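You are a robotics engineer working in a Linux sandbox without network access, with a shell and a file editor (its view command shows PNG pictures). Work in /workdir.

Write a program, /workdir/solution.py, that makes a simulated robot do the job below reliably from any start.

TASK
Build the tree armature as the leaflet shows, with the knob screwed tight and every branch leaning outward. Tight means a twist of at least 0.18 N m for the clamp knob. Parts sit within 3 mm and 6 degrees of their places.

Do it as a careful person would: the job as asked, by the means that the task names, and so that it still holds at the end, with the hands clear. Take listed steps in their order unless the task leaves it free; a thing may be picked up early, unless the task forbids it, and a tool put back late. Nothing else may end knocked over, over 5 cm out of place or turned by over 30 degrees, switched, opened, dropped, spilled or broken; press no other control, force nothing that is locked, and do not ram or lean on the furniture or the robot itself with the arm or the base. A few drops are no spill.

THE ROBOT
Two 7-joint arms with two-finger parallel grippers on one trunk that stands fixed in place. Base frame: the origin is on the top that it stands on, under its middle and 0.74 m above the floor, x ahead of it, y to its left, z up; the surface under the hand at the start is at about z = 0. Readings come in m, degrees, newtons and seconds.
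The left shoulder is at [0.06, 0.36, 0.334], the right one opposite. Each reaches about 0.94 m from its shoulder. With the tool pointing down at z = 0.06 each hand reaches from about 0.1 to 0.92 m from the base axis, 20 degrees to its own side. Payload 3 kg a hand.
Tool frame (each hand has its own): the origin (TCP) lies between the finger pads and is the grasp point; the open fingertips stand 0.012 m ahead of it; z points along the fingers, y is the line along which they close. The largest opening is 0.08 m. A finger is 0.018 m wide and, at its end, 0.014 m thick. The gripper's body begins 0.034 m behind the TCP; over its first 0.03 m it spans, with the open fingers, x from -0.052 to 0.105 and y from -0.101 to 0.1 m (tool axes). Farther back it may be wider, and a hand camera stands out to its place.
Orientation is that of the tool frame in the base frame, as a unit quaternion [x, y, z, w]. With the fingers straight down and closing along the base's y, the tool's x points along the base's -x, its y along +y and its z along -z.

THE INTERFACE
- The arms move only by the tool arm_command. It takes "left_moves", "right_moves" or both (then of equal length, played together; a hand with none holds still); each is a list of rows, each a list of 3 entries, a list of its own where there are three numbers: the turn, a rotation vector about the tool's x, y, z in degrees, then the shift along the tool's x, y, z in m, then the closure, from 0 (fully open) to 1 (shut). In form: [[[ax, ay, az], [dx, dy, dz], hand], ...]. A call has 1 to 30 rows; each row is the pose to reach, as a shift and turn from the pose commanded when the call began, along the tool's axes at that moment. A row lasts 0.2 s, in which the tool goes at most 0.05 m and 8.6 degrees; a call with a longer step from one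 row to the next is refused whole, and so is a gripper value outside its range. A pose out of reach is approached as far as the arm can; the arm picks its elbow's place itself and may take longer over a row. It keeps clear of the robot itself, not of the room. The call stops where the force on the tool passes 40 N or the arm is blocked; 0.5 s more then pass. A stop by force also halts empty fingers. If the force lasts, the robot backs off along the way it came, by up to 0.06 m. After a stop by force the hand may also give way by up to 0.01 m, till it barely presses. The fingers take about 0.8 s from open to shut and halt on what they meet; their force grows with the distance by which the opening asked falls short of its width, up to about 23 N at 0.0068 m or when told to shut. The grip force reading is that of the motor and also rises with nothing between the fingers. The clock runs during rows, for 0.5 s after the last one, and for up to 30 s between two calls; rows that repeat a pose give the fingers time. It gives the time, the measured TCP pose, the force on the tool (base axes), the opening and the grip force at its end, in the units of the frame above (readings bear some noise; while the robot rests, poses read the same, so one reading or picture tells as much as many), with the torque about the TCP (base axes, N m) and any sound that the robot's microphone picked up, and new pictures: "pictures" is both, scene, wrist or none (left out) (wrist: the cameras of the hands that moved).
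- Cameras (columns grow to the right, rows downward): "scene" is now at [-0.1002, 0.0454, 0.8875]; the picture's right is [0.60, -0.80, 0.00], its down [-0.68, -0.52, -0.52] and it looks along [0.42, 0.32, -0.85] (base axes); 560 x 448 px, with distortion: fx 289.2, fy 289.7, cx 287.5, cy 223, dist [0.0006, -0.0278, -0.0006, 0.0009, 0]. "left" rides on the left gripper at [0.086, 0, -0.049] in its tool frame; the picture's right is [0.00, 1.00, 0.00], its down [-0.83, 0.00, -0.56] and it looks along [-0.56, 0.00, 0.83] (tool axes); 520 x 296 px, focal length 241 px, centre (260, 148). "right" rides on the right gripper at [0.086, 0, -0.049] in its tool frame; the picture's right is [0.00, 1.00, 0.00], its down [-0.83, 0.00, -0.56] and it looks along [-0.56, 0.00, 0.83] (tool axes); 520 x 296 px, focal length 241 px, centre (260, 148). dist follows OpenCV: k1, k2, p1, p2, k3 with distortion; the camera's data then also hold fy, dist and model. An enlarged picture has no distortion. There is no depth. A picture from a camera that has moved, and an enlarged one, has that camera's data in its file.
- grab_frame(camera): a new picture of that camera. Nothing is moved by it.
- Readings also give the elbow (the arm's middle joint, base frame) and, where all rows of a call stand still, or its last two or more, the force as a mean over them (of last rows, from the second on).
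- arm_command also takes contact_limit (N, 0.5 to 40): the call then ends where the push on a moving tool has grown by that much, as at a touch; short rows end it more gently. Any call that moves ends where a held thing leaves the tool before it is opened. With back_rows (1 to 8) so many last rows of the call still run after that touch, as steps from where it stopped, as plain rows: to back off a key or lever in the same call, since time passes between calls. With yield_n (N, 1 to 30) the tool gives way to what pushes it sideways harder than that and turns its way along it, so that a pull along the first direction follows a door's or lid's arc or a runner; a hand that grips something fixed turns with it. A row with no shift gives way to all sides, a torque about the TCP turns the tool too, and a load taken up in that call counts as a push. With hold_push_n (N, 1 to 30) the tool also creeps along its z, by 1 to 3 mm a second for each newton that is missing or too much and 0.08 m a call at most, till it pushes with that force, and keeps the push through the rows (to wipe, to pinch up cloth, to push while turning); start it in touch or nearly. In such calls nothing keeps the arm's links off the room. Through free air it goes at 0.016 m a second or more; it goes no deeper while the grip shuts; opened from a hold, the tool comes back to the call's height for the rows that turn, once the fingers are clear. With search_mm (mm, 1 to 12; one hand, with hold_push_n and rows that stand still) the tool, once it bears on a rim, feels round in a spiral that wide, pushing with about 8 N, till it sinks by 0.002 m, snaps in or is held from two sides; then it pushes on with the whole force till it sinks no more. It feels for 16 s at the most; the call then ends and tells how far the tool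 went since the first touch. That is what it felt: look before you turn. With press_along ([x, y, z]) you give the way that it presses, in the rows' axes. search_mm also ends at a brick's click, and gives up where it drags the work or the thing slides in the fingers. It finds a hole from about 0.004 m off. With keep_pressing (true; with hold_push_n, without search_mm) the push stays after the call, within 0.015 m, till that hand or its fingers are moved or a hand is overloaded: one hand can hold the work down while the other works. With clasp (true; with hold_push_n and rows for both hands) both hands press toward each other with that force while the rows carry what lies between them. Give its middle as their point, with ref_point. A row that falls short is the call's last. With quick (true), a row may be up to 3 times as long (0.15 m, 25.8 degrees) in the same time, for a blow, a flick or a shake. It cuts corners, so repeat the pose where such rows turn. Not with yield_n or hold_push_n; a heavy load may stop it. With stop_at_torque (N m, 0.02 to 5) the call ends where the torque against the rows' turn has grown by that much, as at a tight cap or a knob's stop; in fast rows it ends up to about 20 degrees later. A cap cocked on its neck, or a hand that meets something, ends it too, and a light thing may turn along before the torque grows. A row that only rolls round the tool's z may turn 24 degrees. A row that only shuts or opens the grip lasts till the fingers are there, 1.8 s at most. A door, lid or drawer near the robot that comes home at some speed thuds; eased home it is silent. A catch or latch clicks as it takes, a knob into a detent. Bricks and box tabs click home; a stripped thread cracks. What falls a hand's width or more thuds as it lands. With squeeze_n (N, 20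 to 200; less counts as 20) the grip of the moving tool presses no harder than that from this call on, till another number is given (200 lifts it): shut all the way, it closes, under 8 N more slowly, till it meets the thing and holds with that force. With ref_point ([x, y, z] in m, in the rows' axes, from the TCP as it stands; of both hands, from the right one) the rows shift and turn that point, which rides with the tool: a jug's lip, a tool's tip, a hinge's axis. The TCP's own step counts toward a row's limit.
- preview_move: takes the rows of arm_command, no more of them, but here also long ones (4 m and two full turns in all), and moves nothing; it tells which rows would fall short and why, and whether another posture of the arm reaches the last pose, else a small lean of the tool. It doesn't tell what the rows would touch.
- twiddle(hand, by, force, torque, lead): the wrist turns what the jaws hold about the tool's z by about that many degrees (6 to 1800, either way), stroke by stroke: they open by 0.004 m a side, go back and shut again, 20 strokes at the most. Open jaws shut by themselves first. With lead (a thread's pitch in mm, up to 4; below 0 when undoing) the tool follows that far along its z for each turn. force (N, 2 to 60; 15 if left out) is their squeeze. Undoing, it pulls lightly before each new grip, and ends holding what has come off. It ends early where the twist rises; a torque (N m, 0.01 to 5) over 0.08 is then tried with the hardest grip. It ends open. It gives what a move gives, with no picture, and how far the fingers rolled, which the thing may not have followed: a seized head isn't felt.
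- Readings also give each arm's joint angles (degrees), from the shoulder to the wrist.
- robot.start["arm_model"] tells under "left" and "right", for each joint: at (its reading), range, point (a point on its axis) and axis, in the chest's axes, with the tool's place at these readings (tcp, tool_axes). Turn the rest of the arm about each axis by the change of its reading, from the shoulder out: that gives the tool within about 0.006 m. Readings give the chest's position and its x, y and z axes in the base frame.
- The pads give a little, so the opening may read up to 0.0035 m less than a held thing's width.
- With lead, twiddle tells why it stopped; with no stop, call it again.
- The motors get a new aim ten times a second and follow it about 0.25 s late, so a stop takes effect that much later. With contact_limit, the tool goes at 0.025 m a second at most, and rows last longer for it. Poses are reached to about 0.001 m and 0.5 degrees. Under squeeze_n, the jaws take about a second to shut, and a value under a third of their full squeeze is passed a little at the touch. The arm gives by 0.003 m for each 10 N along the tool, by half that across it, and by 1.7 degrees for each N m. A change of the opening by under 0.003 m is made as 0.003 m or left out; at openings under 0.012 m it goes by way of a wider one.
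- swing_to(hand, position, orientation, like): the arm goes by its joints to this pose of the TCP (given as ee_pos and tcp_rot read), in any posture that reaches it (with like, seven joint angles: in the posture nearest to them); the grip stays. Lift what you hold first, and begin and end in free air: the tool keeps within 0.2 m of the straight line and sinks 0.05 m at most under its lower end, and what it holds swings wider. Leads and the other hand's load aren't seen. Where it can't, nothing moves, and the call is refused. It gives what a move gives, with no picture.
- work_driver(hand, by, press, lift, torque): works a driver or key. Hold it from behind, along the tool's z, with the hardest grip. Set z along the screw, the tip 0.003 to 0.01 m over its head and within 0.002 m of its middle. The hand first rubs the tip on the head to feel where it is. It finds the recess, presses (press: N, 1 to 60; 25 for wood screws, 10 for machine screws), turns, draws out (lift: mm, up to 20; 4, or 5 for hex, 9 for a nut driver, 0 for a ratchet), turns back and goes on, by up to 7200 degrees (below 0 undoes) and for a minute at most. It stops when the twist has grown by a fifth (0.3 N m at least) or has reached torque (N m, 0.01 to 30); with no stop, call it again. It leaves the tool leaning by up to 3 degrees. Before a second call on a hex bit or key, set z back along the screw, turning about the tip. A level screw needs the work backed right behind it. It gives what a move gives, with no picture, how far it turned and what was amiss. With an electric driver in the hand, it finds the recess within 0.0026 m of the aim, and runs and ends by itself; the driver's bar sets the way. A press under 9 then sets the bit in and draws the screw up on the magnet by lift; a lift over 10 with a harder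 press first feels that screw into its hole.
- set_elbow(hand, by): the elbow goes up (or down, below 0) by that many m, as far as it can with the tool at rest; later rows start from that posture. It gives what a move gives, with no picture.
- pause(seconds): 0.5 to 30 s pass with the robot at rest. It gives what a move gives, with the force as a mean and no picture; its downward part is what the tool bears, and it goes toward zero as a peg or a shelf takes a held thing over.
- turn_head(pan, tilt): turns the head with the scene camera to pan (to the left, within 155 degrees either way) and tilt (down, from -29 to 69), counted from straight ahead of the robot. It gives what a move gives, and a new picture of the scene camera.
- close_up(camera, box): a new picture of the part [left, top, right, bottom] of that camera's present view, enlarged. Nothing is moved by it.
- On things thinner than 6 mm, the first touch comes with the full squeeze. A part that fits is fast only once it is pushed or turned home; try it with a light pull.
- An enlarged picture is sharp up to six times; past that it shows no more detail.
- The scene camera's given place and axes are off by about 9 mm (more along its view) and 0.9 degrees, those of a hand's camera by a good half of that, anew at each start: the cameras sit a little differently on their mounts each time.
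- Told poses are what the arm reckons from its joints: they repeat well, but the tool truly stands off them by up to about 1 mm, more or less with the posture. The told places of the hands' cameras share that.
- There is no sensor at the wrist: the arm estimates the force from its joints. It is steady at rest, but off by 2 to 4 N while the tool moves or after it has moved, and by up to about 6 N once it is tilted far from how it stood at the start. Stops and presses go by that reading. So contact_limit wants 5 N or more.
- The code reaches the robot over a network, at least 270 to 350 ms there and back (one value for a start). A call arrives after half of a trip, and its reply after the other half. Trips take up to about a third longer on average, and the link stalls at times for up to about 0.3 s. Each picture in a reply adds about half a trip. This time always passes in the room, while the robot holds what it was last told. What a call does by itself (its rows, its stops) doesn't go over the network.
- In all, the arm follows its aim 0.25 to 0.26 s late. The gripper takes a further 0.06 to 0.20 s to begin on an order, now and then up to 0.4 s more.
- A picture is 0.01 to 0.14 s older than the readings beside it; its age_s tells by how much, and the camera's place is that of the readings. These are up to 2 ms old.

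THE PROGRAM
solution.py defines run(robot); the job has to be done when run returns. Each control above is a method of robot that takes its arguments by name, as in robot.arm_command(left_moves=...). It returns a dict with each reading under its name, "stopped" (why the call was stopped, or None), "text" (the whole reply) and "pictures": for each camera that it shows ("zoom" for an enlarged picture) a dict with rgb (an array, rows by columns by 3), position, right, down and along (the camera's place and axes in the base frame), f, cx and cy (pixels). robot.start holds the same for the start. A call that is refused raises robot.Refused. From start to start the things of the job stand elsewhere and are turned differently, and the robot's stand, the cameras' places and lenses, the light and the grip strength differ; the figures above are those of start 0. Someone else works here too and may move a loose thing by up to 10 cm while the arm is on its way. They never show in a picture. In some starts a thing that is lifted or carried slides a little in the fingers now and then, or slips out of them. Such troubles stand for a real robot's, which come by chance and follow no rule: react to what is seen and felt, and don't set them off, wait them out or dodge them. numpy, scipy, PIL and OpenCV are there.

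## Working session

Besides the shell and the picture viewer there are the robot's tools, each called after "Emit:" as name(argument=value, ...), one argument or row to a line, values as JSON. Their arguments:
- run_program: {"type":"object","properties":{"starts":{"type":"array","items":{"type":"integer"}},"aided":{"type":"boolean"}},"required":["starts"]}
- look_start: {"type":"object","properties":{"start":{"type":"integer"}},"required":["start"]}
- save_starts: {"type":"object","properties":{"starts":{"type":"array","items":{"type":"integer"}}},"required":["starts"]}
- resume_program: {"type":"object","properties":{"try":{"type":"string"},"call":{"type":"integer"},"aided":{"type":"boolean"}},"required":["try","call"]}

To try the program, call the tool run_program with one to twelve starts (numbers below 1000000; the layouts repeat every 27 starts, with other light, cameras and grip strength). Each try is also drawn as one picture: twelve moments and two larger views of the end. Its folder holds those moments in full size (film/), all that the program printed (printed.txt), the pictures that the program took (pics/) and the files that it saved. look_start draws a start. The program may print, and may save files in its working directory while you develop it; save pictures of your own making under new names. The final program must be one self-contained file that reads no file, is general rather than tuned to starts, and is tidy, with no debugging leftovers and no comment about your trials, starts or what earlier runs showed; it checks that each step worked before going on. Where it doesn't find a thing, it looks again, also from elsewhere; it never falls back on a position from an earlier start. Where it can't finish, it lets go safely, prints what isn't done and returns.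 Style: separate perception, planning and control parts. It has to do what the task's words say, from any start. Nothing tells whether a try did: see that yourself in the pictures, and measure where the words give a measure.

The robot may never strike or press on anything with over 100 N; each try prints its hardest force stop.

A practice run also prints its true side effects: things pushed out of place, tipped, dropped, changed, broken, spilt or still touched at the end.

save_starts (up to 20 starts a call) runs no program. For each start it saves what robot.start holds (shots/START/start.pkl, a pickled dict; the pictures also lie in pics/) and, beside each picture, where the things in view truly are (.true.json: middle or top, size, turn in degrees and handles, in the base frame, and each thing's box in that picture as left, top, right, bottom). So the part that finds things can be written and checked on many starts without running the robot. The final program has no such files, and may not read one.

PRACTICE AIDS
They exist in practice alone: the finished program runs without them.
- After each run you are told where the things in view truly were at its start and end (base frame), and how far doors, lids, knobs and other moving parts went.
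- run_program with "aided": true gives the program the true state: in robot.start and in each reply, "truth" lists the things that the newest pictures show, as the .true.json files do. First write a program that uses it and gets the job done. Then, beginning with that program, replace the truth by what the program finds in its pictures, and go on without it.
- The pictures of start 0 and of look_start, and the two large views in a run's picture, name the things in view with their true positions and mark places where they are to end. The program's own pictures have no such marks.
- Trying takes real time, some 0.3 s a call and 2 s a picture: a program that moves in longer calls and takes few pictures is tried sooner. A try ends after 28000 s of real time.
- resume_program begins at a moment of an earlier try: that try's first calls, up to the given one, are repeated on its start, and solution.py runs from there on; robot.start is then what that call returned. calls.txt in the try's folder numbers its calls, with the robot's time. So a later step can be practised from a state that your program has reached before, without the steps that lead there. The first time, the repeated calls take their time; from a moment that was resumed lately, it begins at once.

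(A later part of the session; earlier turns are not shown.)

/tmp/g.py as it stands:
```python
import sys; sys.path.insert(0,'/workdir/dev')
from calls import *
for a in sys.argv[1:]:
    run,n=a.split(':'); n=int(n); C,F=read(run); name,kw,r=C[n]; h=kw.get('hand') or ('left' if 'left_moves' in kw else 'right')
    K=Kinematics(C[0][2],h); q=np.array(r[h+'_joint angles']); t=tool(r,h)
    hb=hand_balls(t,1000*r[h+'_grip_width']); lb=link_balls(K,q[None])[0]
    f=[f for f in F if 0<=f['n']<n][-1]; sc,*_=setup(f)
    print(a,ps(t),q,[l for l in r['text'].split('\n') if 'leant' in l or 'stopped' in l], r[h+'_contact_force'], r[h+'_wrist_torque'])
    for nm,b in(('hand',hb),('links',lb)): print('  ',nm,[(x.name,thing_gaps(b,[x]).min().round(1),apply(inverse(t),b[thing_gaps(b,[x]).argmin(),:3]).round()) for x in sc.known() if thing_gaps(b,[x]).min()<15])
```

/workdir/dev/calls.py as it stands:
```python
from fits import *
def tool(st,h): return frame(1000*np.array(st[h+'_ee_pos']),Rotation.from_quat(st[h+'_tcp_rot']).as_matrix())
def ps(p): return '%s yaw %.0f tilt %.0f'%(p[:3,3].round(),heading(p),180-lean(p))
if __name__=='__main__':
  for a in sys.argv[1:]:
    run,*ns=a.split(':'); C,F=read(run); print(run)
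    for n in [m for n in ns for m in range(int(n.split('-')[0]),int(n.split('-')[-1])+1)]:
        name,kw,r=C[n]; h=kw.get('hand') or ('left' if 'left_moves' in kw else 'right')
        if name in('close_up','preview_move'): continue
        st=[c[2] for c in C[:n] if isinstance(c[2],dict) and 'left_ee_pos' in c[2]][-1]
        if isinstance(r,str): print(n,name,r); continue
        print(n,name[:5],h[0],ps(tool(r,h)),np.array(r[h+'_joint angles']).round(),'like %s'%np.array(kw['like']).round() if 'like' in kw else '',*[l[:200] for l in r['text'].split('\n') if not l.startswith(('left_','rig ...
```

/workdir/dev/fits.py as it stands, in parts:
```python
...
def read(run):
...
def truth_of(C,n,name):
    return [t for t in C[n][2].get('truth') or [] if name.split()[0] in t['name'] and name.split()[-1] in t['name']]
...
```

Emit:
run_program(
  starts=[81,82,83,84,85,86,87,88,90,91,93,94],
  aided=true,
)

```text
start 81: the program ran to its end; ended at 2850 s after 1058 calls; force stops 0; side effects: none; picture: runs/022_start81/film.png
truly, at the start (base frame, m): armature board middle [0.313, 0.389, 0.023], turned -90.0 degrees; square post middle [0.364, 0.521, 0.082], turned -95.0 degrees; large cork ring middle [0.201, 0.196, 0.008], turned -107.0 degrees; medium cork ring middle [0.162, 0.081, 0.008], turned -74.0 degrees; small cork ring middle [0.184, 0.271, 0.008], turned -107.0 degrees; four-way hub middle [0.377, 0.213, 0.01], turned -87.0 degrees; two-way hub middle [0.496, 0.115, 0.01], turned -101.0 degrees; long branch middle [0.417, 0.753, 0.055], turned -5.0 degrees; long branch middle [0.413, 0.716, 0.055], turned -5.0 degrees; long branch middle [0.41, 0.678, 0.055], turned -5.0 degrees; long branch middle [0.406, 0.64, 0.055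], turned -5.0 degrees; short branch middle [0.386, 0.604, 0.043], turned -5.0 degrees; short branch middle [0.382, 0.566, 0.043], turned -5.0 degrees; clamp knob middle [0.288, 0.635, 0.01], turned -171.0 degrees; armature leaflet middle [0.582, 0.438, 0.133], turned -94.0 degrees; branch holder middle [0.384, 0.636, 0.011], turned -95.0 degrees
truly, at the end (base frame, m): armature board middle [0.37, 0.119, 0.023], turned -85.0 degrees; square post middle [0.37, 0.12, 0.102], turned -85.0 degrees; large cork ring middle [0.37, 0.119, 0.057], turned -86.0 degrees; medium cork ring middle [0.37, 0.119, 0.073], turned 5.0 degrees; four-way hub middle [0.37, 0.12, 0.107], turned -86.0 degrees; spacer middle [0.37, 0.119, 0.132], turned 94.0 degrees; two-way hub middle [0.37, 0.12, 0.157], turned -85.0 degrees; long branch middle [0.444, 0.125, 0.15], turned 4.0 degrees; long branch middle [0.297, 0.116, 0.15], turned -176.0 degrees; long branch middle [0.363, 0.193, 0.15], turned 94.0 degrees; long branch middle [0.376, 0.046, 0.15], turned -86.0 degrees; short branch middle [0.242, 0.637, 0.017], turned -138.0 degrees; short branch middle [0.373, 0.08, 0.188], turned -85.0 degrees; clamp knob middle [0.37, 0.12, 0.177], turned 128.0 degrees; tall log middle [0.41, -0.305, 0.06], turned 180.0 degrees; medium log middle [0.395, -0.225, 0.042], turned -140.0 degrees
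Trying again: the grip missed the board
Trying again: the long branch has slipped out of the left hand
Trying again: the long branch has slipped out of the left hand
Trying again: the short branch has slipped out of the left hand
Trying again: the short branch is out of reach
Trying again: the short branch is out of reach
Trying again: the short branch is out of reach
Trying again: the short branch is out of reach
Trying again: the short branch is out of reach
Trying again: the short branch is not seen clearly
Giving up: not found: short branch
Not done: fit the short branch
clock 2850 wall 7877 calls 1058

start 82: the program ran to its end; ended at 2471 s after 1046 calls; force stops 0; side effects: none; picture: runs/022_start82/film.png
truly, at the start (base frame, m): armature board middle [0.281, 0.265, 0.023], turned -100.0 degrees; square post middle [0.448, 0.416, 0.082], turned -73.0 degrees; large cork ring middle [0.179, 0.075, 0.008], turned -107.0 degrees; medium cork ring middle [0.175, -0.077, 0.008], turned -82.0 degrees; small cork ring middle [0.29, 0.092, 0.008], turned -84.0 degrees; four-way hub middle [0.427, 0.092, 0.01], turned -89.0 degrees; two-way hub middle [0.376, -0.057, 0.01], turned -115.0 degrees; long branch middle [0.408, 0.651, 0.055], turned 17.0 degrees; long branch middle [0.419, 0.615, 0.055], turned 17.0 degrees; long branch middle [0.431, 0.578, 0.055], turned 17.0 degrees; long branch middle [0.442, 0.542, 0.055], turned 17.0 degrees; short branch middle [0.437, 0.501, 0.043], turned 17.0 degrees; short branch middle [0.448, 0.464, 0.043], turned 17.0 degrees; branch holder middle [0.422, 0.53, 0.011], turned -73.0 degrees; armature leaflet middle [0.624, 0.27, 0.133], turned -90.0 degrees; short log middle [0.38, -0.245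, 0.025], turned -100.0 degrees
truly, at the end (base frame, m): armature board middle [0.413, 0.258, 0.023], turned -106.0 degrees; square post middle [0.413, 0.258, 0.102], turned -17.0 degrees; large cork ring middle [0.413, 0.258, 0.057], turned -107.0 degrees; medium cork ring middle [0.413, 0.258, 0.073], turned 74.0 degrees; small cork ring middle [0.413, 0.257, 0.089], turned -18.0 degrees; four-way hub middle [0.413, 0.258, 0.107], turned -18.0 degrees; spacer middle [0.413, 0.258, 0.132], turned -107.0 degrees; two-way hub middle [0.413, 0.258, 0.157], turned -107.0 degrees; long branch middle [0.434, 0.329, 0.15], turned 72.0 degrees; long branch middle [0.39, 0.188, 0.15], turned -108.0 degrees; long branch middle [0.343, 0.281, 0.15], turned 162.0 degrees; long branch middle [0.483, 0.235, 0.15], turned -18.0 degrees; short branch middle [0.425, 0.295, 0.186], turned 73.0 degrees; short branch middle [0.402, 0.22, 0.188], turned -107.0 degrees; clamp knob middle [0.413, 0.258, 0.177], turned 65.0 degrees; tall log middle [0.41, -0.405, 0.06], turned 180.0 degrees
Trying again: the post has slipped out of the left hand
Trying again: the large ring has slipped out of the left hand
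Trying again: the grip missed the small ring
Trying again: the two-way hub has slipped out of the left hand
Trying again: the long branch has slipped out of the left hand
Trying again: the long branch is out of reach
Trying again: the long branch is out of reach
Trying again: the short branch has slipped out of the left hand
The armature is built.
clock 2471 wall 7180 calls 1046

start 83: the program ran to its end; ended at 2522 s after 1145 calls; force stops 0; side effects: none; picture: runs/022_start83/film.png
truly, at the start (base frame, m): armature board middle [0.306, 0.286, 0.023], turned -85.0 degrees; square post middle [0.452, 0.382, 0.082], turned -88.0 degrees; large cork ring middle [0.148, 0.093, 0.008], turned -85.0 degrees; medium cork ring middle [0.311, -0.074, 0.008], turned -92.0 degrees; small cork ring middle [0.222, 0.123, 0.008], turned -78.0 degrees; four-way hub middle [0.394, 0.095, 0.01], turned -93.0 degrees; two-way hub middle [0.508, -0.028, 0.01], turned -90.0 degrees; long branch middle [0.476, 0.619, 0.055], turned 2.0 degrees; long branch middle [0.477, 0.581, 0.055], turned 2.0 degrees; long branch middle [0.478, 0.543, 0.055], turned 2.0 degrees; long branch middle [0.479, 0.505, 0.055], turned 2.0 degrees; short branch middle [0.464, 0.467, 0.043], turned 2.0 degrees; short branch middle [0.465, 0.429, 0.043], turned 2.0 degrees; branch holder middle [0.458, 0.499, 0.011], turned -88.0 degrees; armature leaflet middle [0.626, 0.274, 0.133], turned -90.0 degrees
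truly, at the end (base frame, m): armature board middle [0.428, 0.2, 0.023], turned -105.0 degrees; square post middle [0.427, 0.197, 0.102], turned 75.0 degrees; large cork ring middle [0.428, 0.199, 0.057], turned -105.0 degrees; medium cork ring middle [0.428, 0.198, 0.073], turned -105.0 degrees; small cork ring middle [0.428, 0.198, 0.089], turned -15.0 degrees; four-way hub middle [0.428, 0.197, 0.107], turned 165.0 degrees; spacer middle [0.428, 0.196, 0.132], turned -105.0 degrees; two-way hub middle [0.427, 0.195, 0.157], turned -105.0 degrees; long branch middle [0.408, 0.124, 0.146], turned -105.0 degrees; long branch middle [0.466, 0.296, 0.026], turned -120.0 degrees; long branch middle [0.498, 0.174, 0.15], turned -15.0 degrees; long branch middle [0.356, 0.214, 0.15], turned 164.0 degrees; short branch middle [0.437, 0.232, 0.19], turned 75.0 degrees; short branch middle [0.416, 0.155, 0.186], turned -105.0 degrees; clamp knob middle [0.427, 0.194, 0.177], turned 88.0 degrees; tall log middle [0.41, -0.405, 0.06], turned 180.0 degrees
Trying again: the post has slipped out of the left hand
Trying again: the long branch has slipped out of the left hand
Trying again: the long branch has slipped out of the left hand
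Trying again: the long branch does not go on
Trying again: the short branch has slipped out of the left hand
Trying again: the short branch has slipped out of the left hand
Trying again: the short branch has slipped out of the left hand
Trying again: the short branch is out of reach
Trying again: the short branch does not go on
The armature is built.
clock 2522 wall 7241 calls 1145

start 84: the program ran to its end; ended at 1953 s after 846 calls; force stops 0; side effects: none; picture: runs/022_start84/film.png
truly, at the start (base frame, m): armature board middle [0.304, 0.268, 0.023], turned -86.0 degrees; square post middle [0.393, 0.457, 0.082], turned -87.0 degrees; large cork ring middle [0.203, 0.069, 0.008], turned -97.0 degrees; medium cork ring middle [0.168, -0.02, 0.008], turned -77.0 degrees; small cork ring middle [0.276, 0.069, 0.008], turned -73.0 degrees; four-way hub middle [0.378, 0.077, 0.01], turned -94.0 degrees; spacer middle [0.327, 0.393, 0.015], turned -96.0 degrees; two-way hub middle [0.503, 0.005, 0.01], turned -81.0 degrees; long branch middle [0.411, 0.694, 0.055], turned 3.0 degrees; long branch middle [0.413, 0.657, 0.055], turned 3.0 degrees; long branch middle [0.415, 0.619, 0.055], turned 3.0 degrees; long branch middle [0.417, 0.581, 0.055], turned 3.0 degrees; short branch middle [0.402, 0.542, 0.043], turned 3.0 degrees; short branch middle [0.404, 0.504, 0.043], turned 3.0 degrees; clamp knob middle [0.292, 0.5, 0.01], turned -146.0 degrees; branch holder middle [0.396, 0.573, 0.011], turned -87.0 degrees
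truly, at the end (base frame, m): armature board middle [0.391, 0.168, 0.023], turned -86.0 degrees; square post middle [0.391, 0.168, 0.102], turned -86.0 degrees; large cork ring middle [0.391, 0.167, 0.057], turned -86.0 degrees; medium cork ring middle [0.391, 0.168, 0.073], turned 4.0 degrees; small cork ring middle [0.391, 0.167, 0.089], turned -86.0 degrees; four-way hub middle [0.391, 0.167, 0.107], turned -86.0 degrees; spacer middle [0.391, 0.167, 0.132], turned -87.0 degrees; two-way hub middle [0.391, 0.167, 0.157], turned -86.0 degrees; long branch middle [0.465, 0.173, 0.15], turned 4.0 degrees; long branch middle [0.317, 0.164, 0.15], turned -176.0 degrees; long branch middle [0.385, 0.241, 0.15], turned 94.0 degrees; long branch middle [0.397, 0.094, 0.15], turned -86.0 degrees; short branch middle [0.388, 0.206, 0.186], turned 94.0 degrees; short branch middle [0.394, 0.128, 0.188], turned -86.0 degrees; clamp knob middle [0.391, 0.168, 0.177], turned 142.0 degrees; tall log middle [0.41, -0.405, 0.06], turned 180.0 degrees
Trying again: the post has slipped out of the left hand
Trying again: the grip missed the medium ring
Trying again: the fingers did not get round the medium ring
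Trying again: the fingers did not get round the medium ring
Trying again: the fingers did not get round the medium ring
Trying again: the fingers did not get round the medium ring
Trying again: the fingers did not get round the medium ring
Trying again: the long branch has slipped out of the left hand
Trying again: the short branch has slipped out of the left hand
The armature is built.
clock 1953 wall 5465 calls 846

start 85: the program ran to its end; ended at 2929 s after 1136 calls; force stops 1, the hardest at 40 N; side effects: none; picture: runs/022_start85/film.png
truly, at the start (base frame, m): armature board middle [0.364, 0.255, 0.023], turned -81.0 degrees; square post middle [0.393, 0.455, 0.082], turned -101.0 degrees; large cork ring middle [0.183, 0.103, 0.008], turned -103.0 degrees; medium cork ring middle [0.213, -0.056, 0.008], turned -112.0 degrees; small cork ring middle [0.143, 0.232, 0.008], turned -119.0 degrees; four-way hub middle [0.402, 0.084, 0.01], turned -95.0 degrees; spacer middle [0.369, 0.389, 0.015], turned -53.0 degrees; two-way hub middle [0.492, -0.047, 0.01], turned -101.0 degrees; long branch middle [0.468, 0.681, 0.055], turned -11.0 degrees; long branch middle [0.461, 0.644, 0.055], turned -11.0 degrees; long branch middle [0.453, 0.607, 0.055], turned -11.0 degrees; long branch middle [0.446, 0.569, 0.055], turned -11.0 degrees; short branch middle [0.422, 0.535, 0.043], turned -11.0 degrees; short branch middle [0.415, 0.498, 0.043], turned -11.0 degrees; armature leaflet middle [0.607, 0.239, 0.133], turned -92.0 degrees; branch holder middle [0.423, 0.568, 0.011], turned -101.0 degrees
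truly, at the end (base frame, m): armature board middle [0.379, 0.125, 0.023], turned -94.0 degrees; square post middle [0.379, 0.122, 0.102], turned -94.0 degrees; large cork ring middle [0.379, 0.124, 0.057], turned -95.0 degrees; medium cork ring middle [0.379, 0.123, 0.073], turned -95.0 degrees; small cork ring middle [0.379, 0.122, 0.089], turned 175.0 degrees; four-way hub middle [0.379, 0.121, 0.107], turned 85.0 degrees; spacer middle [0.38, 0.12, 0.132], turned 175.0 degrees; two-way hub middle [0.38, 0.119, 0.157], turned -95.0 degrees; long branch middle [0.371, 0.046, 0.147], turned -95.0 degrees; long branch middle [0.384, 0.325, 0.01], turned -146.0 degrees; long branch middle [0.451, 0.1, 0.159], turned -5.0 degrees; long branch middle [0.382, 0.319, 0.005], turned 28.0 degrees; short branch middle [0.498, 0.55, 0.017], turned -42.0 degrees; short branch middle [0.377, 0.078, 0.186], turned -95.0 degrees; clamp knob middle [0.38, 0.118, 0.177], turned 142.0 degrees; tall log middle [0.41, -0.405, 0.06], turned 180.0 degrees
Trying again: the long branch has slipped out of the left hand
Trying again: the long branch is not seen clearly
Trying again: the long branch has slipped out of the left hand
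Trying again: the left hand did not get through: stopped in row 7 (left hand): the force on the tool passed its limit at 40 N (the readings are from after the stop); the commanded pose is now the measured one
Trying again: the fingers did not get round the long branch
Trying again: the long branch has slipped out of the left hand
Trying again: there is no way for the long branch to its place
Trying again: the fingers did not get round the long branch
Trying again: the fingers did not get round the long branch
Trying again: the short branch has slipped out of the left hand
Trying again: not found: long branch
Giving up: not found: long branch
Not done: fit the long branch, fit the long branch, fit the short branch
clock 2928 wall 9018 calls 1136

start 86: the program ran to its end; ended at 1615 s after 706 calls; force stops 0; side effects: none; picture: runs/022_start86/film.png
truly, at the start (base frame, m): armature board middle [0.355, 0.363, 0.023], turned -81.0 degrees; square post middle [0.378, 0.528, 0.082], turned -102.0 degrees; large cork ring middle [0.293, 0.146, 0.008], turned -81.0 degrees; medium cork ring middle [0.236, 0.058, 0.008], turned -125.0 degrees; small cork ring middle [0.302, 0.223, 0.008], turned -107.0 degrees; four-way hub middle [0.398, 0.192, 0.01], turned -94.0 degrees; two-way hub middle [0.371, 0.057, 0.01], turned -90.0 degrees; long branch middle [0.456, 0.753, 0.055], turned -12.0 degrees; long branch middle [0.448, 0.716, 0.055], turned -12.0 degrees; long branch middle [0.44, 0.678, 0.055], turned -12.0 degrees; long branch middle [0.433, 0.641, 0.055], turned -12.0 degrees; short branch middle [0.408, 0.607, 0.043], turned -12.0 degrees; short branch middle [0.401, 0.57, 0.043], turned -12.0 degrees; clamp knob middle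 [0.306, 0.61, 0.01], turned 155.0 degrees; armature leaflet middle [0.614, 0.341, 0.133], turned -89.0 degrees; branch holder middle [0.41, 0.64, 0.011], turned -102.0 degrees
truly, at the end (base frame, m): armature board middle [0.391, 0.197, 0.023], turned -85.0 degrees; square post middle [0.391, 0.196, 0.102], turned 95.0 degrees; large cork ring middle [0.391, 0.196, 0.057], turned 93.0 degrees; medium cork ring middle [0.391, 0.196, 0.073], turned -87.0 degrees; small cork ring middle [0.391, 0.196, 0.089], turned 3.0 degrees; four-way hub middle [0.391, 0.196, 0.107], turned -177.0 degrees; spacer middle [0.391, 0.196, 0.132], turned 94.0 degrees; two-way hub middle [0.391, 0.196, 0.157], turned -86.0 degrees; long branch middle [0.395, 0.123, 0.15], turned -87.0 degrees; long branch middle [0.387, 0.27, 0.15], turned 93.0 degrees; long branch middle [0.464, 0.201, 0.15], turned 3.0 degrees; long branch middle [0.317, 0.192, 0.15], turned -177.0 degrees; short branch middle [0.388, 0.236, 0.188], turned 94.0 degrees; short branch middle [0.394, 0.156, 0.188], turned -86.0 degrees; clamp knob middle [0.391, 0.196, 0.177], turned 99.0 degrees; tall log middle [0.41, -0.305, 0.06], turned 180.0 degrees
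Trying again: the grip missed the spacer
Trying again: the long branch has slipped out of the left hand
Trying again: the short branch has slipped out of the left hand
The armature is built.
clock 1615 wall 4908 calls 706

start 87: the program ran to its end; ended at 1669 s after 776 calls; force stops 0; side effects: ar large is still touched; picture: runs/022_start87/film.png
truly, at the start (base frame, m): armature board middle [0.355, 0.277, 0.023], turned -102.0 degrees; square post middle [0.375, 0.455, 0.082], turned -109.0 degrees; large cork ring middle [0.178, 0.027, 0.008], turned -100.0 degrees; medium cork ring middle [0.276, -0.022, 0.008], turned -57.0 degrees; small cork ring middle [0.235, 0.096, 0.008], turned -93.0 degrees; four-way hub middle [0.438, 0.096, 0.01], turned -78.0 degrees; spacer middle [0.296, 0.44, 0.015], turned -102.0 degrees; two-way hub middle [0.401, -0.05, 0.01], turned -112.0 degrees; long branch middle [0.479, 0.669, 0.055], turned -19.0 degrees; long branch middle [0.467, 0.633, 0.055], turned -19.0 degrees; long branch middle [0.455, 0.597, 0.055], turned -19.0 degrees; long branch middle [0.443, 0.561, 0.055], turned -19.0 degrees; short branch middle [0.415, 0.53, 0.043], turned -19.0 degrees; short branch middle [0.403, 0.494, 0.043], turned -19.0 degrees; clamp knob middle [0.297, 0.543, 0.01], turned -149.0 degrees; armature leaflet middle [0.621, 0.323, 0.133], turned -90.0 degrees
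truly, at the end (base frame, m): armature board middle [0.384, 0.138, 0.023], turned -102.0 degrees; square post middle [0.384, 0.138, 0.102], turned -102.0 degrees; large cork ring middle [0.386, 0.141, 0.306], turned 169.0 degrees; medium cork ring middle [0.276, -0.022, 0.008], turned -57.0 degrees; small cork ring middle [0.235, 0.096, 0.008], turned -93.0 degrees; four-way hub middle [0.521, 0.001, 0.01], turned -171.0 degrees; spacer middle [0.296, 0.44, 0.015], turned -102.0 degrees; two-way hub middle [0.401, -0.05, 0.01], turned -112.0 degrees; long branch middle [0.479, 0.669, 0.055], turned -19.0 degrees; long branch middle [0.467, 0.633, 0.055], turned -19.0 degrees; long branch middle [0.455, 0.597, 0.055], turned -19.0 degrees; long branch middle [0.443, 0.561, 0.055], turned -19.0 degrees; short branch middle [0.415, 0.53, 0.043], turned -19.0 degrees; short branch middle [0.402, 0.494, 0.043], turned -19.0 degrees; clamp knob middle [0.275, 0.557, 0.01], turned -136.0 degrees; branch holder middle [0.42, 0.562, 0.011], turned -109.0 degrees
Trying again: the post has slipped out of the left hand
Trying again: the fingers did not get round the post
Trying again: the fingers did not get round the post
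Trying again: the grip missed the large ring
The large ring is not seen clearly in the fingers
The large ring is not seen clearly in the fingers
The large ring is not seen clearly in the fingers
The large ring is not seen clearly in the fingers
The large ring is not seen clearly in the fingers
Trying again: the large ring does not go on
The large ring is not seen clearly in the fingers
The large ring is not seen clearly in the fingers
Trying again: the large ring does not go on
Trying again: the fingers did not get round the large ring
The large ring is not seen clearly in the fingers
Trying again: the large ring has slipped out of the right hand
The large ring is not seen clearly in the fingers
Trying again: there is no way for the large ring to its place
Giving up: there is no way for the large ring to its place
Trying again: there is no way for the large ring to its place
Trying again: there is no way for the large ring to its place
Trying again: there is no way for the large ring to its place
Trying again: there is no way for the large ring to its place
Trying again: there is no way for the large ring to its place
Trying again: there is no way for the large ring to its place
Giving up: there is no way for the large ring to its place
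Not done: fit the large ring, fit the medium ring, fit the small ring, fit the four-way hub, fit the two-way hub, fit the spacer, fit the knob, fit the long branch, fit the long branch, fit the long branch, fit the long branch, fit the short branch, fit the short branch, tighten the knob
clock 1669 wall 5286 calls 776

start 88: the program ran to its end; ended at 2038 s after 832 calls; force stops 0; side effects: none; picture: runs/022_start88/film.png
truly, at the start (base frame, m): armature board middle [0.293, 0.273, 0.023], turned -84.0 degrees; square post middle [0.457, 0.387, 0.082], turned -88.0 degrees; large cork ring middle [0.182, 0.051, 0.008], turned -114.0 degrees; medium cork ring middle [0.332, 0.026, 0.008], turned -86.0 degrees; small cork ring middle [0.23, 0.133, 0.008], turned -120.0 degrees; four-way hub middle [0.442, 0.096, 0.01], turned -79.0 degrees; spacer middle [0.268, 0.397, 0.015], turned -77.0 degrees; two-way hub middle [0.414, -0.062, 0.01], turned -103.0 degrees; long branch middle [0.48, 0.624, 0.055], turned 2.0 degrees; long branch middle [0.482, 0.586, 0.055], turned 2.0 degrees; long branch middle [0.483, 0.548, 0.055], turned 2.0 degrees; long branch middle [0.484, 0.51, 0.055], turned 2.0 degrees; short branch middle [0.468, 0.472, 0.043], turned 2.0 degrees; short branch middle [0.469, 0.434, 0.043], turned 2.0 degrees; armature leaflet middle [0.62, 0.272, 0.133], turned -89.0 degrees; branch holder middle [0.462, 0.504, 0.011], turned -88.0 degrees
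truly, at the end (base frame, m): armature board middle [0.425, 0.218, 0.023], turned -94.0 degrees; square post middle [0.425, 0.218, 0.102], turned 176.0 degrees; large cork ring middle [0.425, 0.218, 0.057], turned -94.0 degrees; medium cork ring middle [0.425, 0.218, 0.073], turned 177.0 degrees; small cork ring middle [0.425, 0.218, 0.089], turned 175.0 degrees; four-way hub middle [0.425, 0.218, 0.107], turned 85.0 degrees; spacer middle [0.425, 0.218, 0.132], turned -95.0 degrees; two-way hub middle [0.425, 0.218, 0.157], turned -94.0 degrees; long branch middle [0.351, 0.225, 0.15], turned 175.0 degrees; long branch middle [0.498, 0.212, 0.15], turned -5.0 degrees; long branch middle [0.417, 0.145, 0.15], turned -95.0 degrees; long branch middle [0.431, 0.292, 0.15], turned 85.0 degrees; short branch middle [0.427, 0.257, 0.186], turned 86.0 degrees; short branch middle [0.422, 0.179, 0.188], turned -94.0 degrees; clamp knob middle [0.425, 0.218, 0.177], turned 8.0 degrees; tall log middle [0.41, -0.405, 0.06], turned 180.0 degrees
Trying again: the long branch has slipped out of the left hand
Trying again: the fingers did not get round the long branch
Trying again: the short branch has slipped out of the left hand
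The armature is built.
clock 2038 wall 6467 calls 832

start 90: the program ran to its end; ended at 2881 s after 1160 calls; force stops 1, the hardest at 40 N; side effects: none; picture: runs/022_start90/film.png
truly, at the start (base frame, m): armature board middle [0.353, 0.274, 0.023], turned -92.0 degrees; square post middle [0.408, 0.43, 0.082], turned -89.0 degrees; large cork ring middle [0.181, 0.117, 0.008], turned -118.0 degrees; medium cork ring middle [0.177, -0.069, 0.008], turned -98.0 degrees; small cork ring middle [0.276, 0.123, 0.008], turned -103.0 degrees; four-way hub middle [0.387, 0.091, 0.01], turned -109.0 degrees; spacer middle [0.337, 0.396, 0.015], turned -116.0 degrees; two-way hub middle [0.481, -0.052, 0.01], turned -116.0 degrees; long branch middle [0.436, 0.666, 0.055], turned 1.0 degrees; long branch middle [0.436, 0.628, 0.055], turned 1.0 degrees; long branch middle [0.437, 0.59, 0.055], turned 1.0 degrees; long branch middle [0.437, 0.552, 0.055], turned 1.0 degrees; short branch middle [0.421, 0.514, 0.043], turned 1.0 degrees; short branch middle [0.421, 0.476, 0.043], turned 1.0 degrees; branch holder middle [0.415, 0.546, 0.011], turned -89.0 degrees; armature leaflet middle [0.617, 0.248, 0.133], turned -90.0 degrees
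truly, at the end (base frame, m): armature board middle [0.419, 0.252, 0.023], turned -95.0 degrees; square post middle [0.418, 0.252, 0.102], turned -5.0 degrees; large cork ring middle [0.418, 0.252, 0.057], turned 174.0 degrees; medium cork ring middle [0.418, 0.252, 0.073], turned 84.0 degrees; small cork ring middle [0.418, 0.252, 0.089], turned -96.0 degrees; four-way hub middle [0.418, 0.252, 0.107], turned -96.0 degrees; spacer middle [0.418, 0.252, 0.132], turned 175.0 degrees; two-way hub middle [0.418, 0.252, 0.157], turned -95.0 degrees; long branch middle [0.424, 0.325, 0.15], turned 84.0 degrees; long branch middle [0.41, 0.179, 0.15], turned -96.0 degrees; long branch middle [0.345, 0.26, 0.15], turned 174.0 degrees; long branch middle [0.492, 0.245, 0.15], turned -6.0 degrees; short branch middle [0.286, 0.058, 0.005], turned -38.0 degrees; short branch middle [0.414, 0.212, 0.188], turned -95.0 degrees; clamp knob middle [0.418, 0.252, 0.177], turned 124.0 degrees; tall log middle [0.41, -0.405, 0.06], turned 180.0 degrees
Trying again: the post has slipped out of the left hand
Trying again: the post is not seen clearly
Trying again: the post has slipped out of the left hand
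Trying again: the long branch has slipped out of the left hand
Trying again: the long branch has slipped out of the left hand
Trying again: the long branch has slipped out of the left hand
Trying again: the short branch has slipped out of the left hand
Trying again: the left hand did not get through: stopped in row 9 (left hand): the force on the tool passed its limit at 40 N (the readings are from after the stop); the commanded pose is now the measured one
Trying again: not found: short branch
Giving up: not found: short branch
Not done: fit the short branch
clock 2880 wall 9462 calls 1160

start 91: the program ran to its end; ended at 2188 s after 819 calls; force stops 2, the hardest at 40 N; side effects: none; picture: runs/022_start91/film.png
truly, at the start (base frame, m): armature board middle [0.369, 0.259, 0.023], turned -93.0 degrees; square post middle [0.359, 0.42, 0.082], turned -98.0 degrees; large cork ring middle [0.185, 0.06, 0.008], turned -71.0 degrees; medium cork ring middle [0.246, -0.022, 0.008], turned -91.0 degrees; small cork ring middle [0.188, 0.141, 0.008], turned -100.0 degrees; four-way hub middle [0.396, 0.095, 0.01], turned -97.0 degrees; two-way hub middle [0.4, -0.03, 0.01], turned -70.0 degrees; long branch middle [0.422, 0.649, 0.055], turned -8.0 degrees; long branch middle [0.417, 0.612, 0.055], turned -8.0 degrees; long branch middle [0.412, 0.574, 0.055], turned -8.0 degrees; long branch middle [0.406, 0.536, 0.055], turned -8.0 degrees; short branch middle [0.384, 0.501, 0.043], turned -8.0 degrees; short branch middle [0.379, 0.463, 0.043], turned -8.0 degrees; branch holder middle [0.384, 0.533, 0.011], turned -98.0 degrees; armature leaflet middle [0.602, 0.243, 0.133], turned -85.0 degrees
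truly, at the end (base frame, m): armature board middle [0.391, 0.14, 0.023], turned -97.0 degrees; square post middle [0.391, 0.137, 0.102], turned -97.0 degrees; large cork ring middle [0.391, 0.139, 0.057], turned -8.0 degrees; medium cork ring middle [0.391, 0.139, 0.073], turned -98.0 degrees; four-way hub middle [0.391, 0.137, 0.107], turned -8.0 degrees; spacer middle [0.391, 0.136, 0.132], turned -98.0 degrees; two-way hub middle [0.39, 0.135, 0.157], turned -98.0 degrees; long branch middle [0.317, 0.143, 0.15], turned 172.0 degrees; long branch middle [0.464, 0.125, 0.15], turned -8.0 degrees; long branch middle [0.38, 0.062, 0.146], turned -98.0 degrees; long branch middle [0.274, 0.127, 0.006], turned 57.0 degrees; short branch middle [0.395, 0.173, 0.19], turned 82.0 degrees; short branch middle [0.385, 0.093, 0.186], turned -98.0 degrees; clamp knob middle [0.39, 0.134, 0.177], turned 103.0 degrees; tall log middle [0.41, -0.405, 0.06], turned 180.0 degrees; medium log middle [0.395, -0.325, 0.042], turned -140.0 degrees
Trying again: the long branch has slipped out of the left hand
Trying again: the long branch is out of reach
Trying again: the long branch is out of reach
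Trying again: the long branch is out of reach
Trying again: the long branch is out of reach
Trying again: the long branch is out of reach
Trying again: the long branch is out of reach
Trying again: the short branch has slipped out of the left hand
Trying again: the short branch is out of reach
Trying again: the long branch is out of reach
Trying again: the long branch is out of reach
Trying again: the long branch is out of reach
Trying again: the long branch is out of reach
Trying again: the long branch is out of reach
Trying again: the long branch is out of reach
Giving up: the long branch has slipped out of the left hand
Not done: fit the long branch
clock 2188 wall 6136 calls 819

start 93: the program ran to its end; ended at 1573 s after 709 calls; force stops 0; side effects: none; picture: runs/022_start93/film.png
truly, at the start (base frame, m): armature board middle [0.331, 0.371, 0.023], turned -101.0 degrees; square post middle [0.436, 0.522, 0.082], turned -76.0 degrees; large cork ring middle [0.178, 0.185, 0.008], turned -92.0 degrees; medium cork ring middle [0.168, 0.06, 0.008], turned -115.0 degrees; small cork ring middle [0.272, 0.204, 0.008], turned -77.0 degrees; four-way hub middle [0.386, 0.17, 0.01], turned -94.0 degrees; two-way hub middle [0.47, 0.077, 0.01], turned -91.0 degrees; long branch middle [0.409, 0.759, 0.055], turned 14.0 degrees; long branch middle [0.418, 0.722, 0.055], turned 14.0 degrees; long branch middle [0.427, 0.685, 0.055], turned 14.0 degrees; long branch middle [0.436, 0.648, 0.055], turned 14.0 degrees; short branch middle [0.429, 0.607, 0.043], turned 14.0 degrees; short branch middle [0.438, 0.57, 0.043], turned 14.0 degrees; branch holder middle [0.416, 0.637, 0.011], turned -76.0 degrees; armature leaflet middle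 [0.611, 0.352, 0.133], turned -89.0 degrees; short log middle [0.38, -0.145, 0.025], turned -100.0 degrees
truly, at the end (base frame, m): armature board middle [0.392, 0.236, 0.023], turned -106.0 degrees; square post middle [0.392, 0.235, 0.102], turned -106.0 degrees; large cork ring middle [0.392, 0.236, 0.057], turned -17.0 degrees; medium cork ring middle [0.392, 0.235, 0.073], turned 162.0 degrees; small cork ring middle [0.393, 0.235, 0.089], turned -108.0 degrees; four-way hub middle [0.392, 0.235, 0.107], turned -108.0 degrees; spacer middle [0.392, 0.235, 0.132], turned 163.0 degrees; two-way hub middle [0.392, 0.235, 0.157], turned -107.0 degrees; long branch middle [0.413, 0.306, 0.15], turned 72.0 degrees; long branch middle [0.37, 0.165, 0.15], turned -108.0 degrees; long branch middle [0.322, 0.258, 0.15], turned 162.0 degrees; long branch middle [0.463, 0.213, 0.15], turned -18.0 degrees; short branch middle [0.404, 0.274, 0.188], turned 73.0 degrees; short branch middle [0.381, 0.198, 0.188], turned -107.0 degrees; clamp knob middle [0.392, 0.235, 0.177], turned 64.0 degrees; tall log middle [0.41, -0.305, 0.06], turned 180.0 degrees
Trying again: the grip missed the four-way hub
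Trying again: the long branch has slipped out of the left hand
Trying again: the short branch has slipped out of the left hand
Trying again: the fingers did not get round the short branch
The armature is built.
clock 1573 wall 5294 calls 709

start 94: the program ran to its end; ended at 2571 s after 961 calls; force stops 0; side effects: none; picture: runs/022_start94/film.png
truly, at the start (base frame, m): armature board middle [0.352, 0.28, 0.023], turned -88.0 degrees; square post middle [0.396, 0.413, 0.082], turned -92.0 degrees; large cork ring middle [0.288, 0.044, 0.008], turned -85.0 degrees; medium cork ring middle [0.309, -0.051, 0.008], turned -102.0 degrees; small cork ring middle [0.281, 0.143, 0.008], turned -121.0 degrees; four-way hub middle [0.404, 0.079, 0.01], turned -79.0 degrees; two-way hub middle [0.374, -0.047, 0.01], turned -102.0 degrees; long branch middle [0.433, 0.648, 0.055], turned -2.0 degrees; long branch middle [0.432, 0.61, 0.055], turned -2.0 degrees; long branch middle [0.431, 0.572, 0.055], turned -2.0 degrees; long branch middle [0.43, 0.534, 0.055], turned -2.0 degrees; short branch middle [0.412, 0.497, 0.043], turned -2.0 degrees; short branch middle [0.411, 0.459, 0.043], turned -2.0 degrees; armature leaflet middle [0.622, 0.2, 0.133], turned -91.0 degrees; branch holder middle [0.407, 0.529, 0.011], turned -92.0 degrees
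truly, at the end (base frame, m): armature board middle [0.425, 0.244, 0.023], turned -92.0 degrees; square post middle [0.425, 0.241, 0.102], turned 178.0 degrees; large cork ring middle [0.425, 0.243, 0.057], turned -93.0 degrees; medium cork ring middle [0.426, 0.243, 0.073], turned 88.0 degrees; four-way hub middle [0.426, 0.241, 0.107], turned -93.0 degrees; spacer middle [0.426, 0.24, 0.132], turned -92.0 degrees; two-way hub middle [0.426, 0.239, 0.157], turned -92.0 degrees; long branch middle [0.499, 0.237, 0.15], turned -3.0 degrees; long branch middle [0.352, 0.242, 0.15], turned 177.0 degrees; long branch middle [0.42, 0.339, 0.005], turned -58.0 degrees; long branch middle [0.422, 0.165, 0.146], turned -93.0 degrees; short branch middle [0.5, 0.398, 0.005], turned 4.0 degrees; short branch middle [0.425, 0.198, 0.186], turned -92.0 degrees; clamp knob middle [0.425, 0.238, 0.177], turned 37.0 degrees; tall log middle [0.41, -0.405, 0.06], turned 180.0 degrees; medium log middle [0.395, -0.325, 0.042], turned -140.0 degrees
Trying again: the post has slipped out of the left hand
Trying again: the long branch has slipped out of the left hand
Trying again: the long branch is out of reach
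Trying again: the long branch is out of reach
Trying again: the long branch is out of reach
Trying again: the long branch is out of reach
Trying again: the long branch is out of reach
Trying again: the long branch is out of reach
Trying again: the short branch has slipped out of the left hand
Trying again: the short branch is out of reach
Trying again: the short branch is out of reach
Trying again: the short branch is out of reach
Trying again: the short branch is out of reach
Trying again: the short branch is out of reach
Trying again: the fingers did not get round the long branch
Trying again: the long branch is out of reach
Trying again: the long branch is out of reach
Trying again: the long branch is out of reach
Trying again: the fingers did not get round the long branch
Trying again: the long branch is out of reach
Giving up: the fingers did not get round the long branch
Not done: fit the long branch, fit the short branch
clock 2571 wall 7375 calls 961
```

```bash
cd /workdir/dev; cat > tr.sh <<'E'
#!/bin/bash
# tr.sh run from to [width]
awk -v a=$2 -v b=$3 '$1>=a && $1<=b' /workdir/runs/$1/trace.txt | grep -v "glide err\|FIND\|  swing\|  elbow" | sed 's/stopped in row \([0-9]*\) ([a-z]* hand): the force on the tool changed.*/touch \1/' | cut -c1-${4:-170}
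E
chmod +x tr.sh; cat > truth.py <<'E'
from calls import *
run,name,a,b=sys.argv[1],sys.argv[2],int(sys.argv[3]),int(sys.argv[4]); C,F=read(run); last=None
for n in range(a,b+1):
    if isinstance(C[n][2],dict):
        T=[((1000*np.array(t['centre'])).round().astype(int).tolist(),t['yaw'],t['tilt']) for t in truth_of(C,n,name)]
        if T and T!=last: print(n,*T); last=T
E
grep -n "medium ring" ../runs/022_start84/trace.txt | head -3 | cut -c1-100; ./tr.sh 022_start84 205 345
```

```text
58:167 346s   fit  medium ring 0.93/146 [-0.9  0.2  0.1 -0.   0.   0.7] at [167.4 -21.    0.1] 
60:169 356s REACH medium ring right tilt 30 yaw -166 cost 1.1 [ 70.4  21.1  -3.8 146.5  41.4  39.4  
62:170 358s TROUBLE take the grip missed the medium ring
206 439s   feel err [ 3.   0.2 -1.3 -0.1 -0.1  0. ] at [106.7 -20.1  22.3] F [-2.4  0.7  0.4] w 65.9 touch 17
206 439s TROUBLE reach the fingers did not get round the medium ring
207 441s NOWAY left inf [117.4 -21.  320. ]
228 474s RECOVER medium ring 3 [106.9 -20.7   7. ] lean 2 ['0.93/450 [107. -21.   7.]', '0.93/451 [107. -21.   7.]', '0.93/450 [107. -21.   7.]', '0.93/450 [107. -21.   7
235 502s   fit  medium ring 0.87/148 [ 0.2 -0.2 -0.3 -0.   0.  90.3] at [108.  -20.6  -0.3] 
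235 502s   verified medium ring True [108.  -20.6   7.7] lean 0
236 515s   no direct swing right [105.5 -45.3 -28.8 159.5  -9.6  54.7 -46.7] [ 65.5 -22.5 -10.7 151.6  49.7  84.7  47. ] [ 0.   0.   0.1  7.7 12.4 12.8  8.7  0.   0.   0.
247 529s   fit  medium ring 0.90/117 [-0.1  0.3  0.4  0.  -0.  91. ] at [107.  -20.8   0.4] 
247 529s   verified medium ring True [107.  -20.8   8.4] lean 0
249 546s   feel err [ 2.6  0.2 -1.2 -0.1 -0.3  0. ] at [106.8 -20.6  22. ] F [-0.4  1.7  2.4] w 65.6 stopped in row 18 (right hand): the force on the tool change
249 546s TROUBLE reach the fingers did not get round the medium ring
254 556s NOWAY left inf [117.4 -21.  320. ]
271 580s RECOVER medium ring 3 [107.2 -20.5   8. ] lean 0 ['0.91/151 [ 396. -307.   35.]', '0.89/450 [107. -20.   8.]', '0.89/450 [107. -21.   9.]', '0.89/450 [107. -21. 
277 607s   no direct swing left [-39.7 -25.8  -4.  143.7  -1.9  62.2 -42.5] [ 58.5 -16.9  -0.5 146.8  55.5  83.7  47. ] [0.  0.  0.  0.  4.1 6.8 4.7 0.  0.  0. ]
288 623s   fit  medium ring 0.97/112 [ 0.  -0.   0.3 -0.  -0.   0.1] at [107.4 -20.7   0.3] 
288 623s   verified medium ring True [107.4 -20.7   8.3] lean 0
290 638s   feel err [ 3.1 -0.5 -1.2  0.3 -0.1 -0.3] at [107.1 -21.3  22.4] F [-0.8 -0.1 -2.8] w 65.9 touch 18
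290 638s TROUBLE reach the fingers did not get round the medium ring
291 640s NOWAY left inf [117.4 -21.  320. ]
292 643s   no direct swing left [ 56.  -20.    1.9 150.   59.4  80.4  49.2] [-41.4 -25.7  -2.4 143.7  -1.2  62.  -43. ] [0.  0.  0.  4.8 7.  4.2 0.  0.  0.  0. ]
318 682s RECOVER medium ring 3 [107.5 -20.5   8. ] lean 0 ['0.94/151 [ 381. -314.   37.]', '0.94/450 [108. -20.   8.]', '0.94/450 [108. -21.   8.]', '0.94/450 [108. -20. 
329 712s   fit  medium ring 0.98/108 [-0.2 -0.1  0.3 -0.  -0.  -1. ] at [107.  -20.3   0.3] 
329 712s   verified medium ring True [107.  -20.3   8.3] lean 0
339 736s   fit  medium ring 0.84/116 [-0.   0.9  0.5  0.  -0.   0.8] at [107.2 -21.    0.5] 
339 736s   verified medium ring True [107.2 -21.    8.5] lean 0
341 749s   feel err [ 2.2  0.7 -1.8 -0.1 -0.2  0. ] at [107.4 -20.2  22.1] F [-1.3 -1.1  3.2] w 65.6 stopped in row 18 (right hand): the force on the tool change
341 749s TROUBLE reach the fingers did not get round the medium ring
```

```bash
cd /workdir/dev; python truth.py 022_start84 "medium ring" 165 400; python /tmp/g.py 022_start84:206 022_start84:249 022_start84:290 | cut -c1-400; ./tr.sh 022_start84 168 206;  ./tr.sh 022_start84 346 420; python fits.py 022_start84:247/medium:288/medium
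```

```text
165 ([168, -20, 8], -77.0, 0)
169 ([108, -20, 8], -71.0, 0)
022_start84:206 [107. -20.  22.] yaw 169 tilt 60 [ 48.5  35.3  15.1 131.2  40.1  64.   18.5] ["stopped in row 17 (left hand): the force on the tool changed by as much as was asked; the commanded pose now lies on the row's line, as far along as the tool got"] [-2.4, 0.7, 0.4] [-0.17, -0.05, 0.14]
   hand [('medium ring', np.float64(8.9), array([ -5., -37.,   0.]))]
   links []
022_start84:249 [107. -21.  22.] yaw 169 tilt 60 [ 67.5  28.5  -7.3 144.7  69.8  65.2   6.1] ["stopped in row 18 (right hand): the force on the tool changed by as much as was asked; the commanded pose now lies on the row's line, as far along as the tool got"] [-0.4, 1.7, 2.4] [0.19, -0.63, 0.14]
   hand [('medium ring', np.float64(8.9), array([-5., 37., -0.]))]
   links []
022_start84:290 [107. -21.  22.] yaw -160 tilt 60 [ 57.9  29.3   4.2 142.3  75.5  59.5  10.2] ["stopped in row 18 (left hand): the force on the tool changed by as much as was asked; the commanded pose now lies on the row's line, as far along as the tool got"] [-0.8, -0.1, -2.8] [-0.17, 0.15, 0.12]
   hand [('medium ring', np.float64(8.6), array([-5., 37.,  0.]))]
   links []
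169 356s   feel err [0.3 0.2 0.  0.1 0.  0.3] at [167.1 -20.9  20.2] F [-1.  -0.4  1.5] w 65.9 
169 356s REACH medium ring right tilt 30 yaw -166 cost 1.1 [ 70.4  21.1  -3.8 146.5  41.4  39.4  14.8]
170 358s   grip False at [167.1 -20.9  20.2] F [-1.  -0.3  1.6] w 0.0 17.5
170 358s TROUBLE take the grip missed the medium ring
176 369s NOWAY left inf [117.4 -21.  320. ]
193 394s RECOVER medium ring 3 [107.2 -20.4   7.3] lean 1 ['0.94/452 [107. -20.   7.]', '0.94/451 [107. -20.   7.]', '0.93/451 [107. -20.   7.]', '0.93/450 [107. -20.   7
204 424s   fit  medium ring 0.95/105 [-0.  -0.3  0.3  0.   0.   0.6] at [107.1 -20.3   0.3] 
204 424s   verified medium ring True [107.1 -20.3   8.3] lean 0
206 439s   feel err [ 3.   0.2 -1.3 -0.1 -0.1  0. ] at [106.7 -20.1  22.3] F [-2.4  0.7  0.4] w 65.9 touch 17
206 439s TROUBLE reach the fingers did not get round the medium ring
346 758s NOWAY left inf [117.4 -21.  320. ]
363 782s RECOVER medium ring 3 [107.2 -20.7   7.8] lean 2 ['0.94/450 [107. -21.   8.]', '0.94/450 [107. -21.   8.]', '0.94/452 [107. -21.   8.]', '0.94/451 [107. -21.   8
370 804s   fit  medium ring 0.90/149 [ 0.3 -0.4 -0.3 -0.   0.  90.1] at [108.2 -21.   -0.3] 
370 804s   verified medium ring True [108.2 -21.    7.7] lean 0
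380 828s   fit  medium ring 0.96/109 [ 0.  -0.2  0.3  0.   0.  90.5] at [107.3 -20.3   0.3] 
380 828s   verified medium ring True [107.3 -20.3   8.3] lean 0
382 841s   feel err [ 2.5 -0.1 -2.  -0.  -0.2  0.1] at [107.5 -20.7  22.3] F [-1.1  1.   0.3] w 65.9 touch 17
382 841s TROUBLE reach the fingers did not get round the medium ring
383 843s NOWAY left inf [117.4 -21.  320. ]
404 876s RECOVER medium ring 3 [107.2 -20.4   7.9] lean 2 ['0.91/450 [107. -20.   8.]', '0.91/450 [107. -20.   8.]', '0.91/450 [107. -20.   8.]', '0.91/450 [107. -20.   8
411 898s   fit  medium ring 0.91/149 [-0.6  0.6 -0.3  0.   0.  89.8] at [108.4 -20.6  -0.3] 
411 898s   verified medium ring True [108.4 -20.6   7.7] lean 0
413 911s   feel err [ 0.1 -0.   0.   0.2  0.1  0. ] at [108.4 -20.6  18.6] F [-1.1 -0.7  0.7] w 65.6 
413 911s REACH medium ring right tilt 15 yaw -41 cost 24.4 [ 123.1   22.   -31.8  154.   100.6   22.2 -143.8]
414 914s   grip True at [108.4 -20.6  18.6] F [-1.1 -0.7  0.9] w 46.7 23.9
420 924s   fit  board 1.00/58 [ 0.7  0.6 -0.  -0.   0.   0.2] at [391.4 168.5  -0. ] 
```

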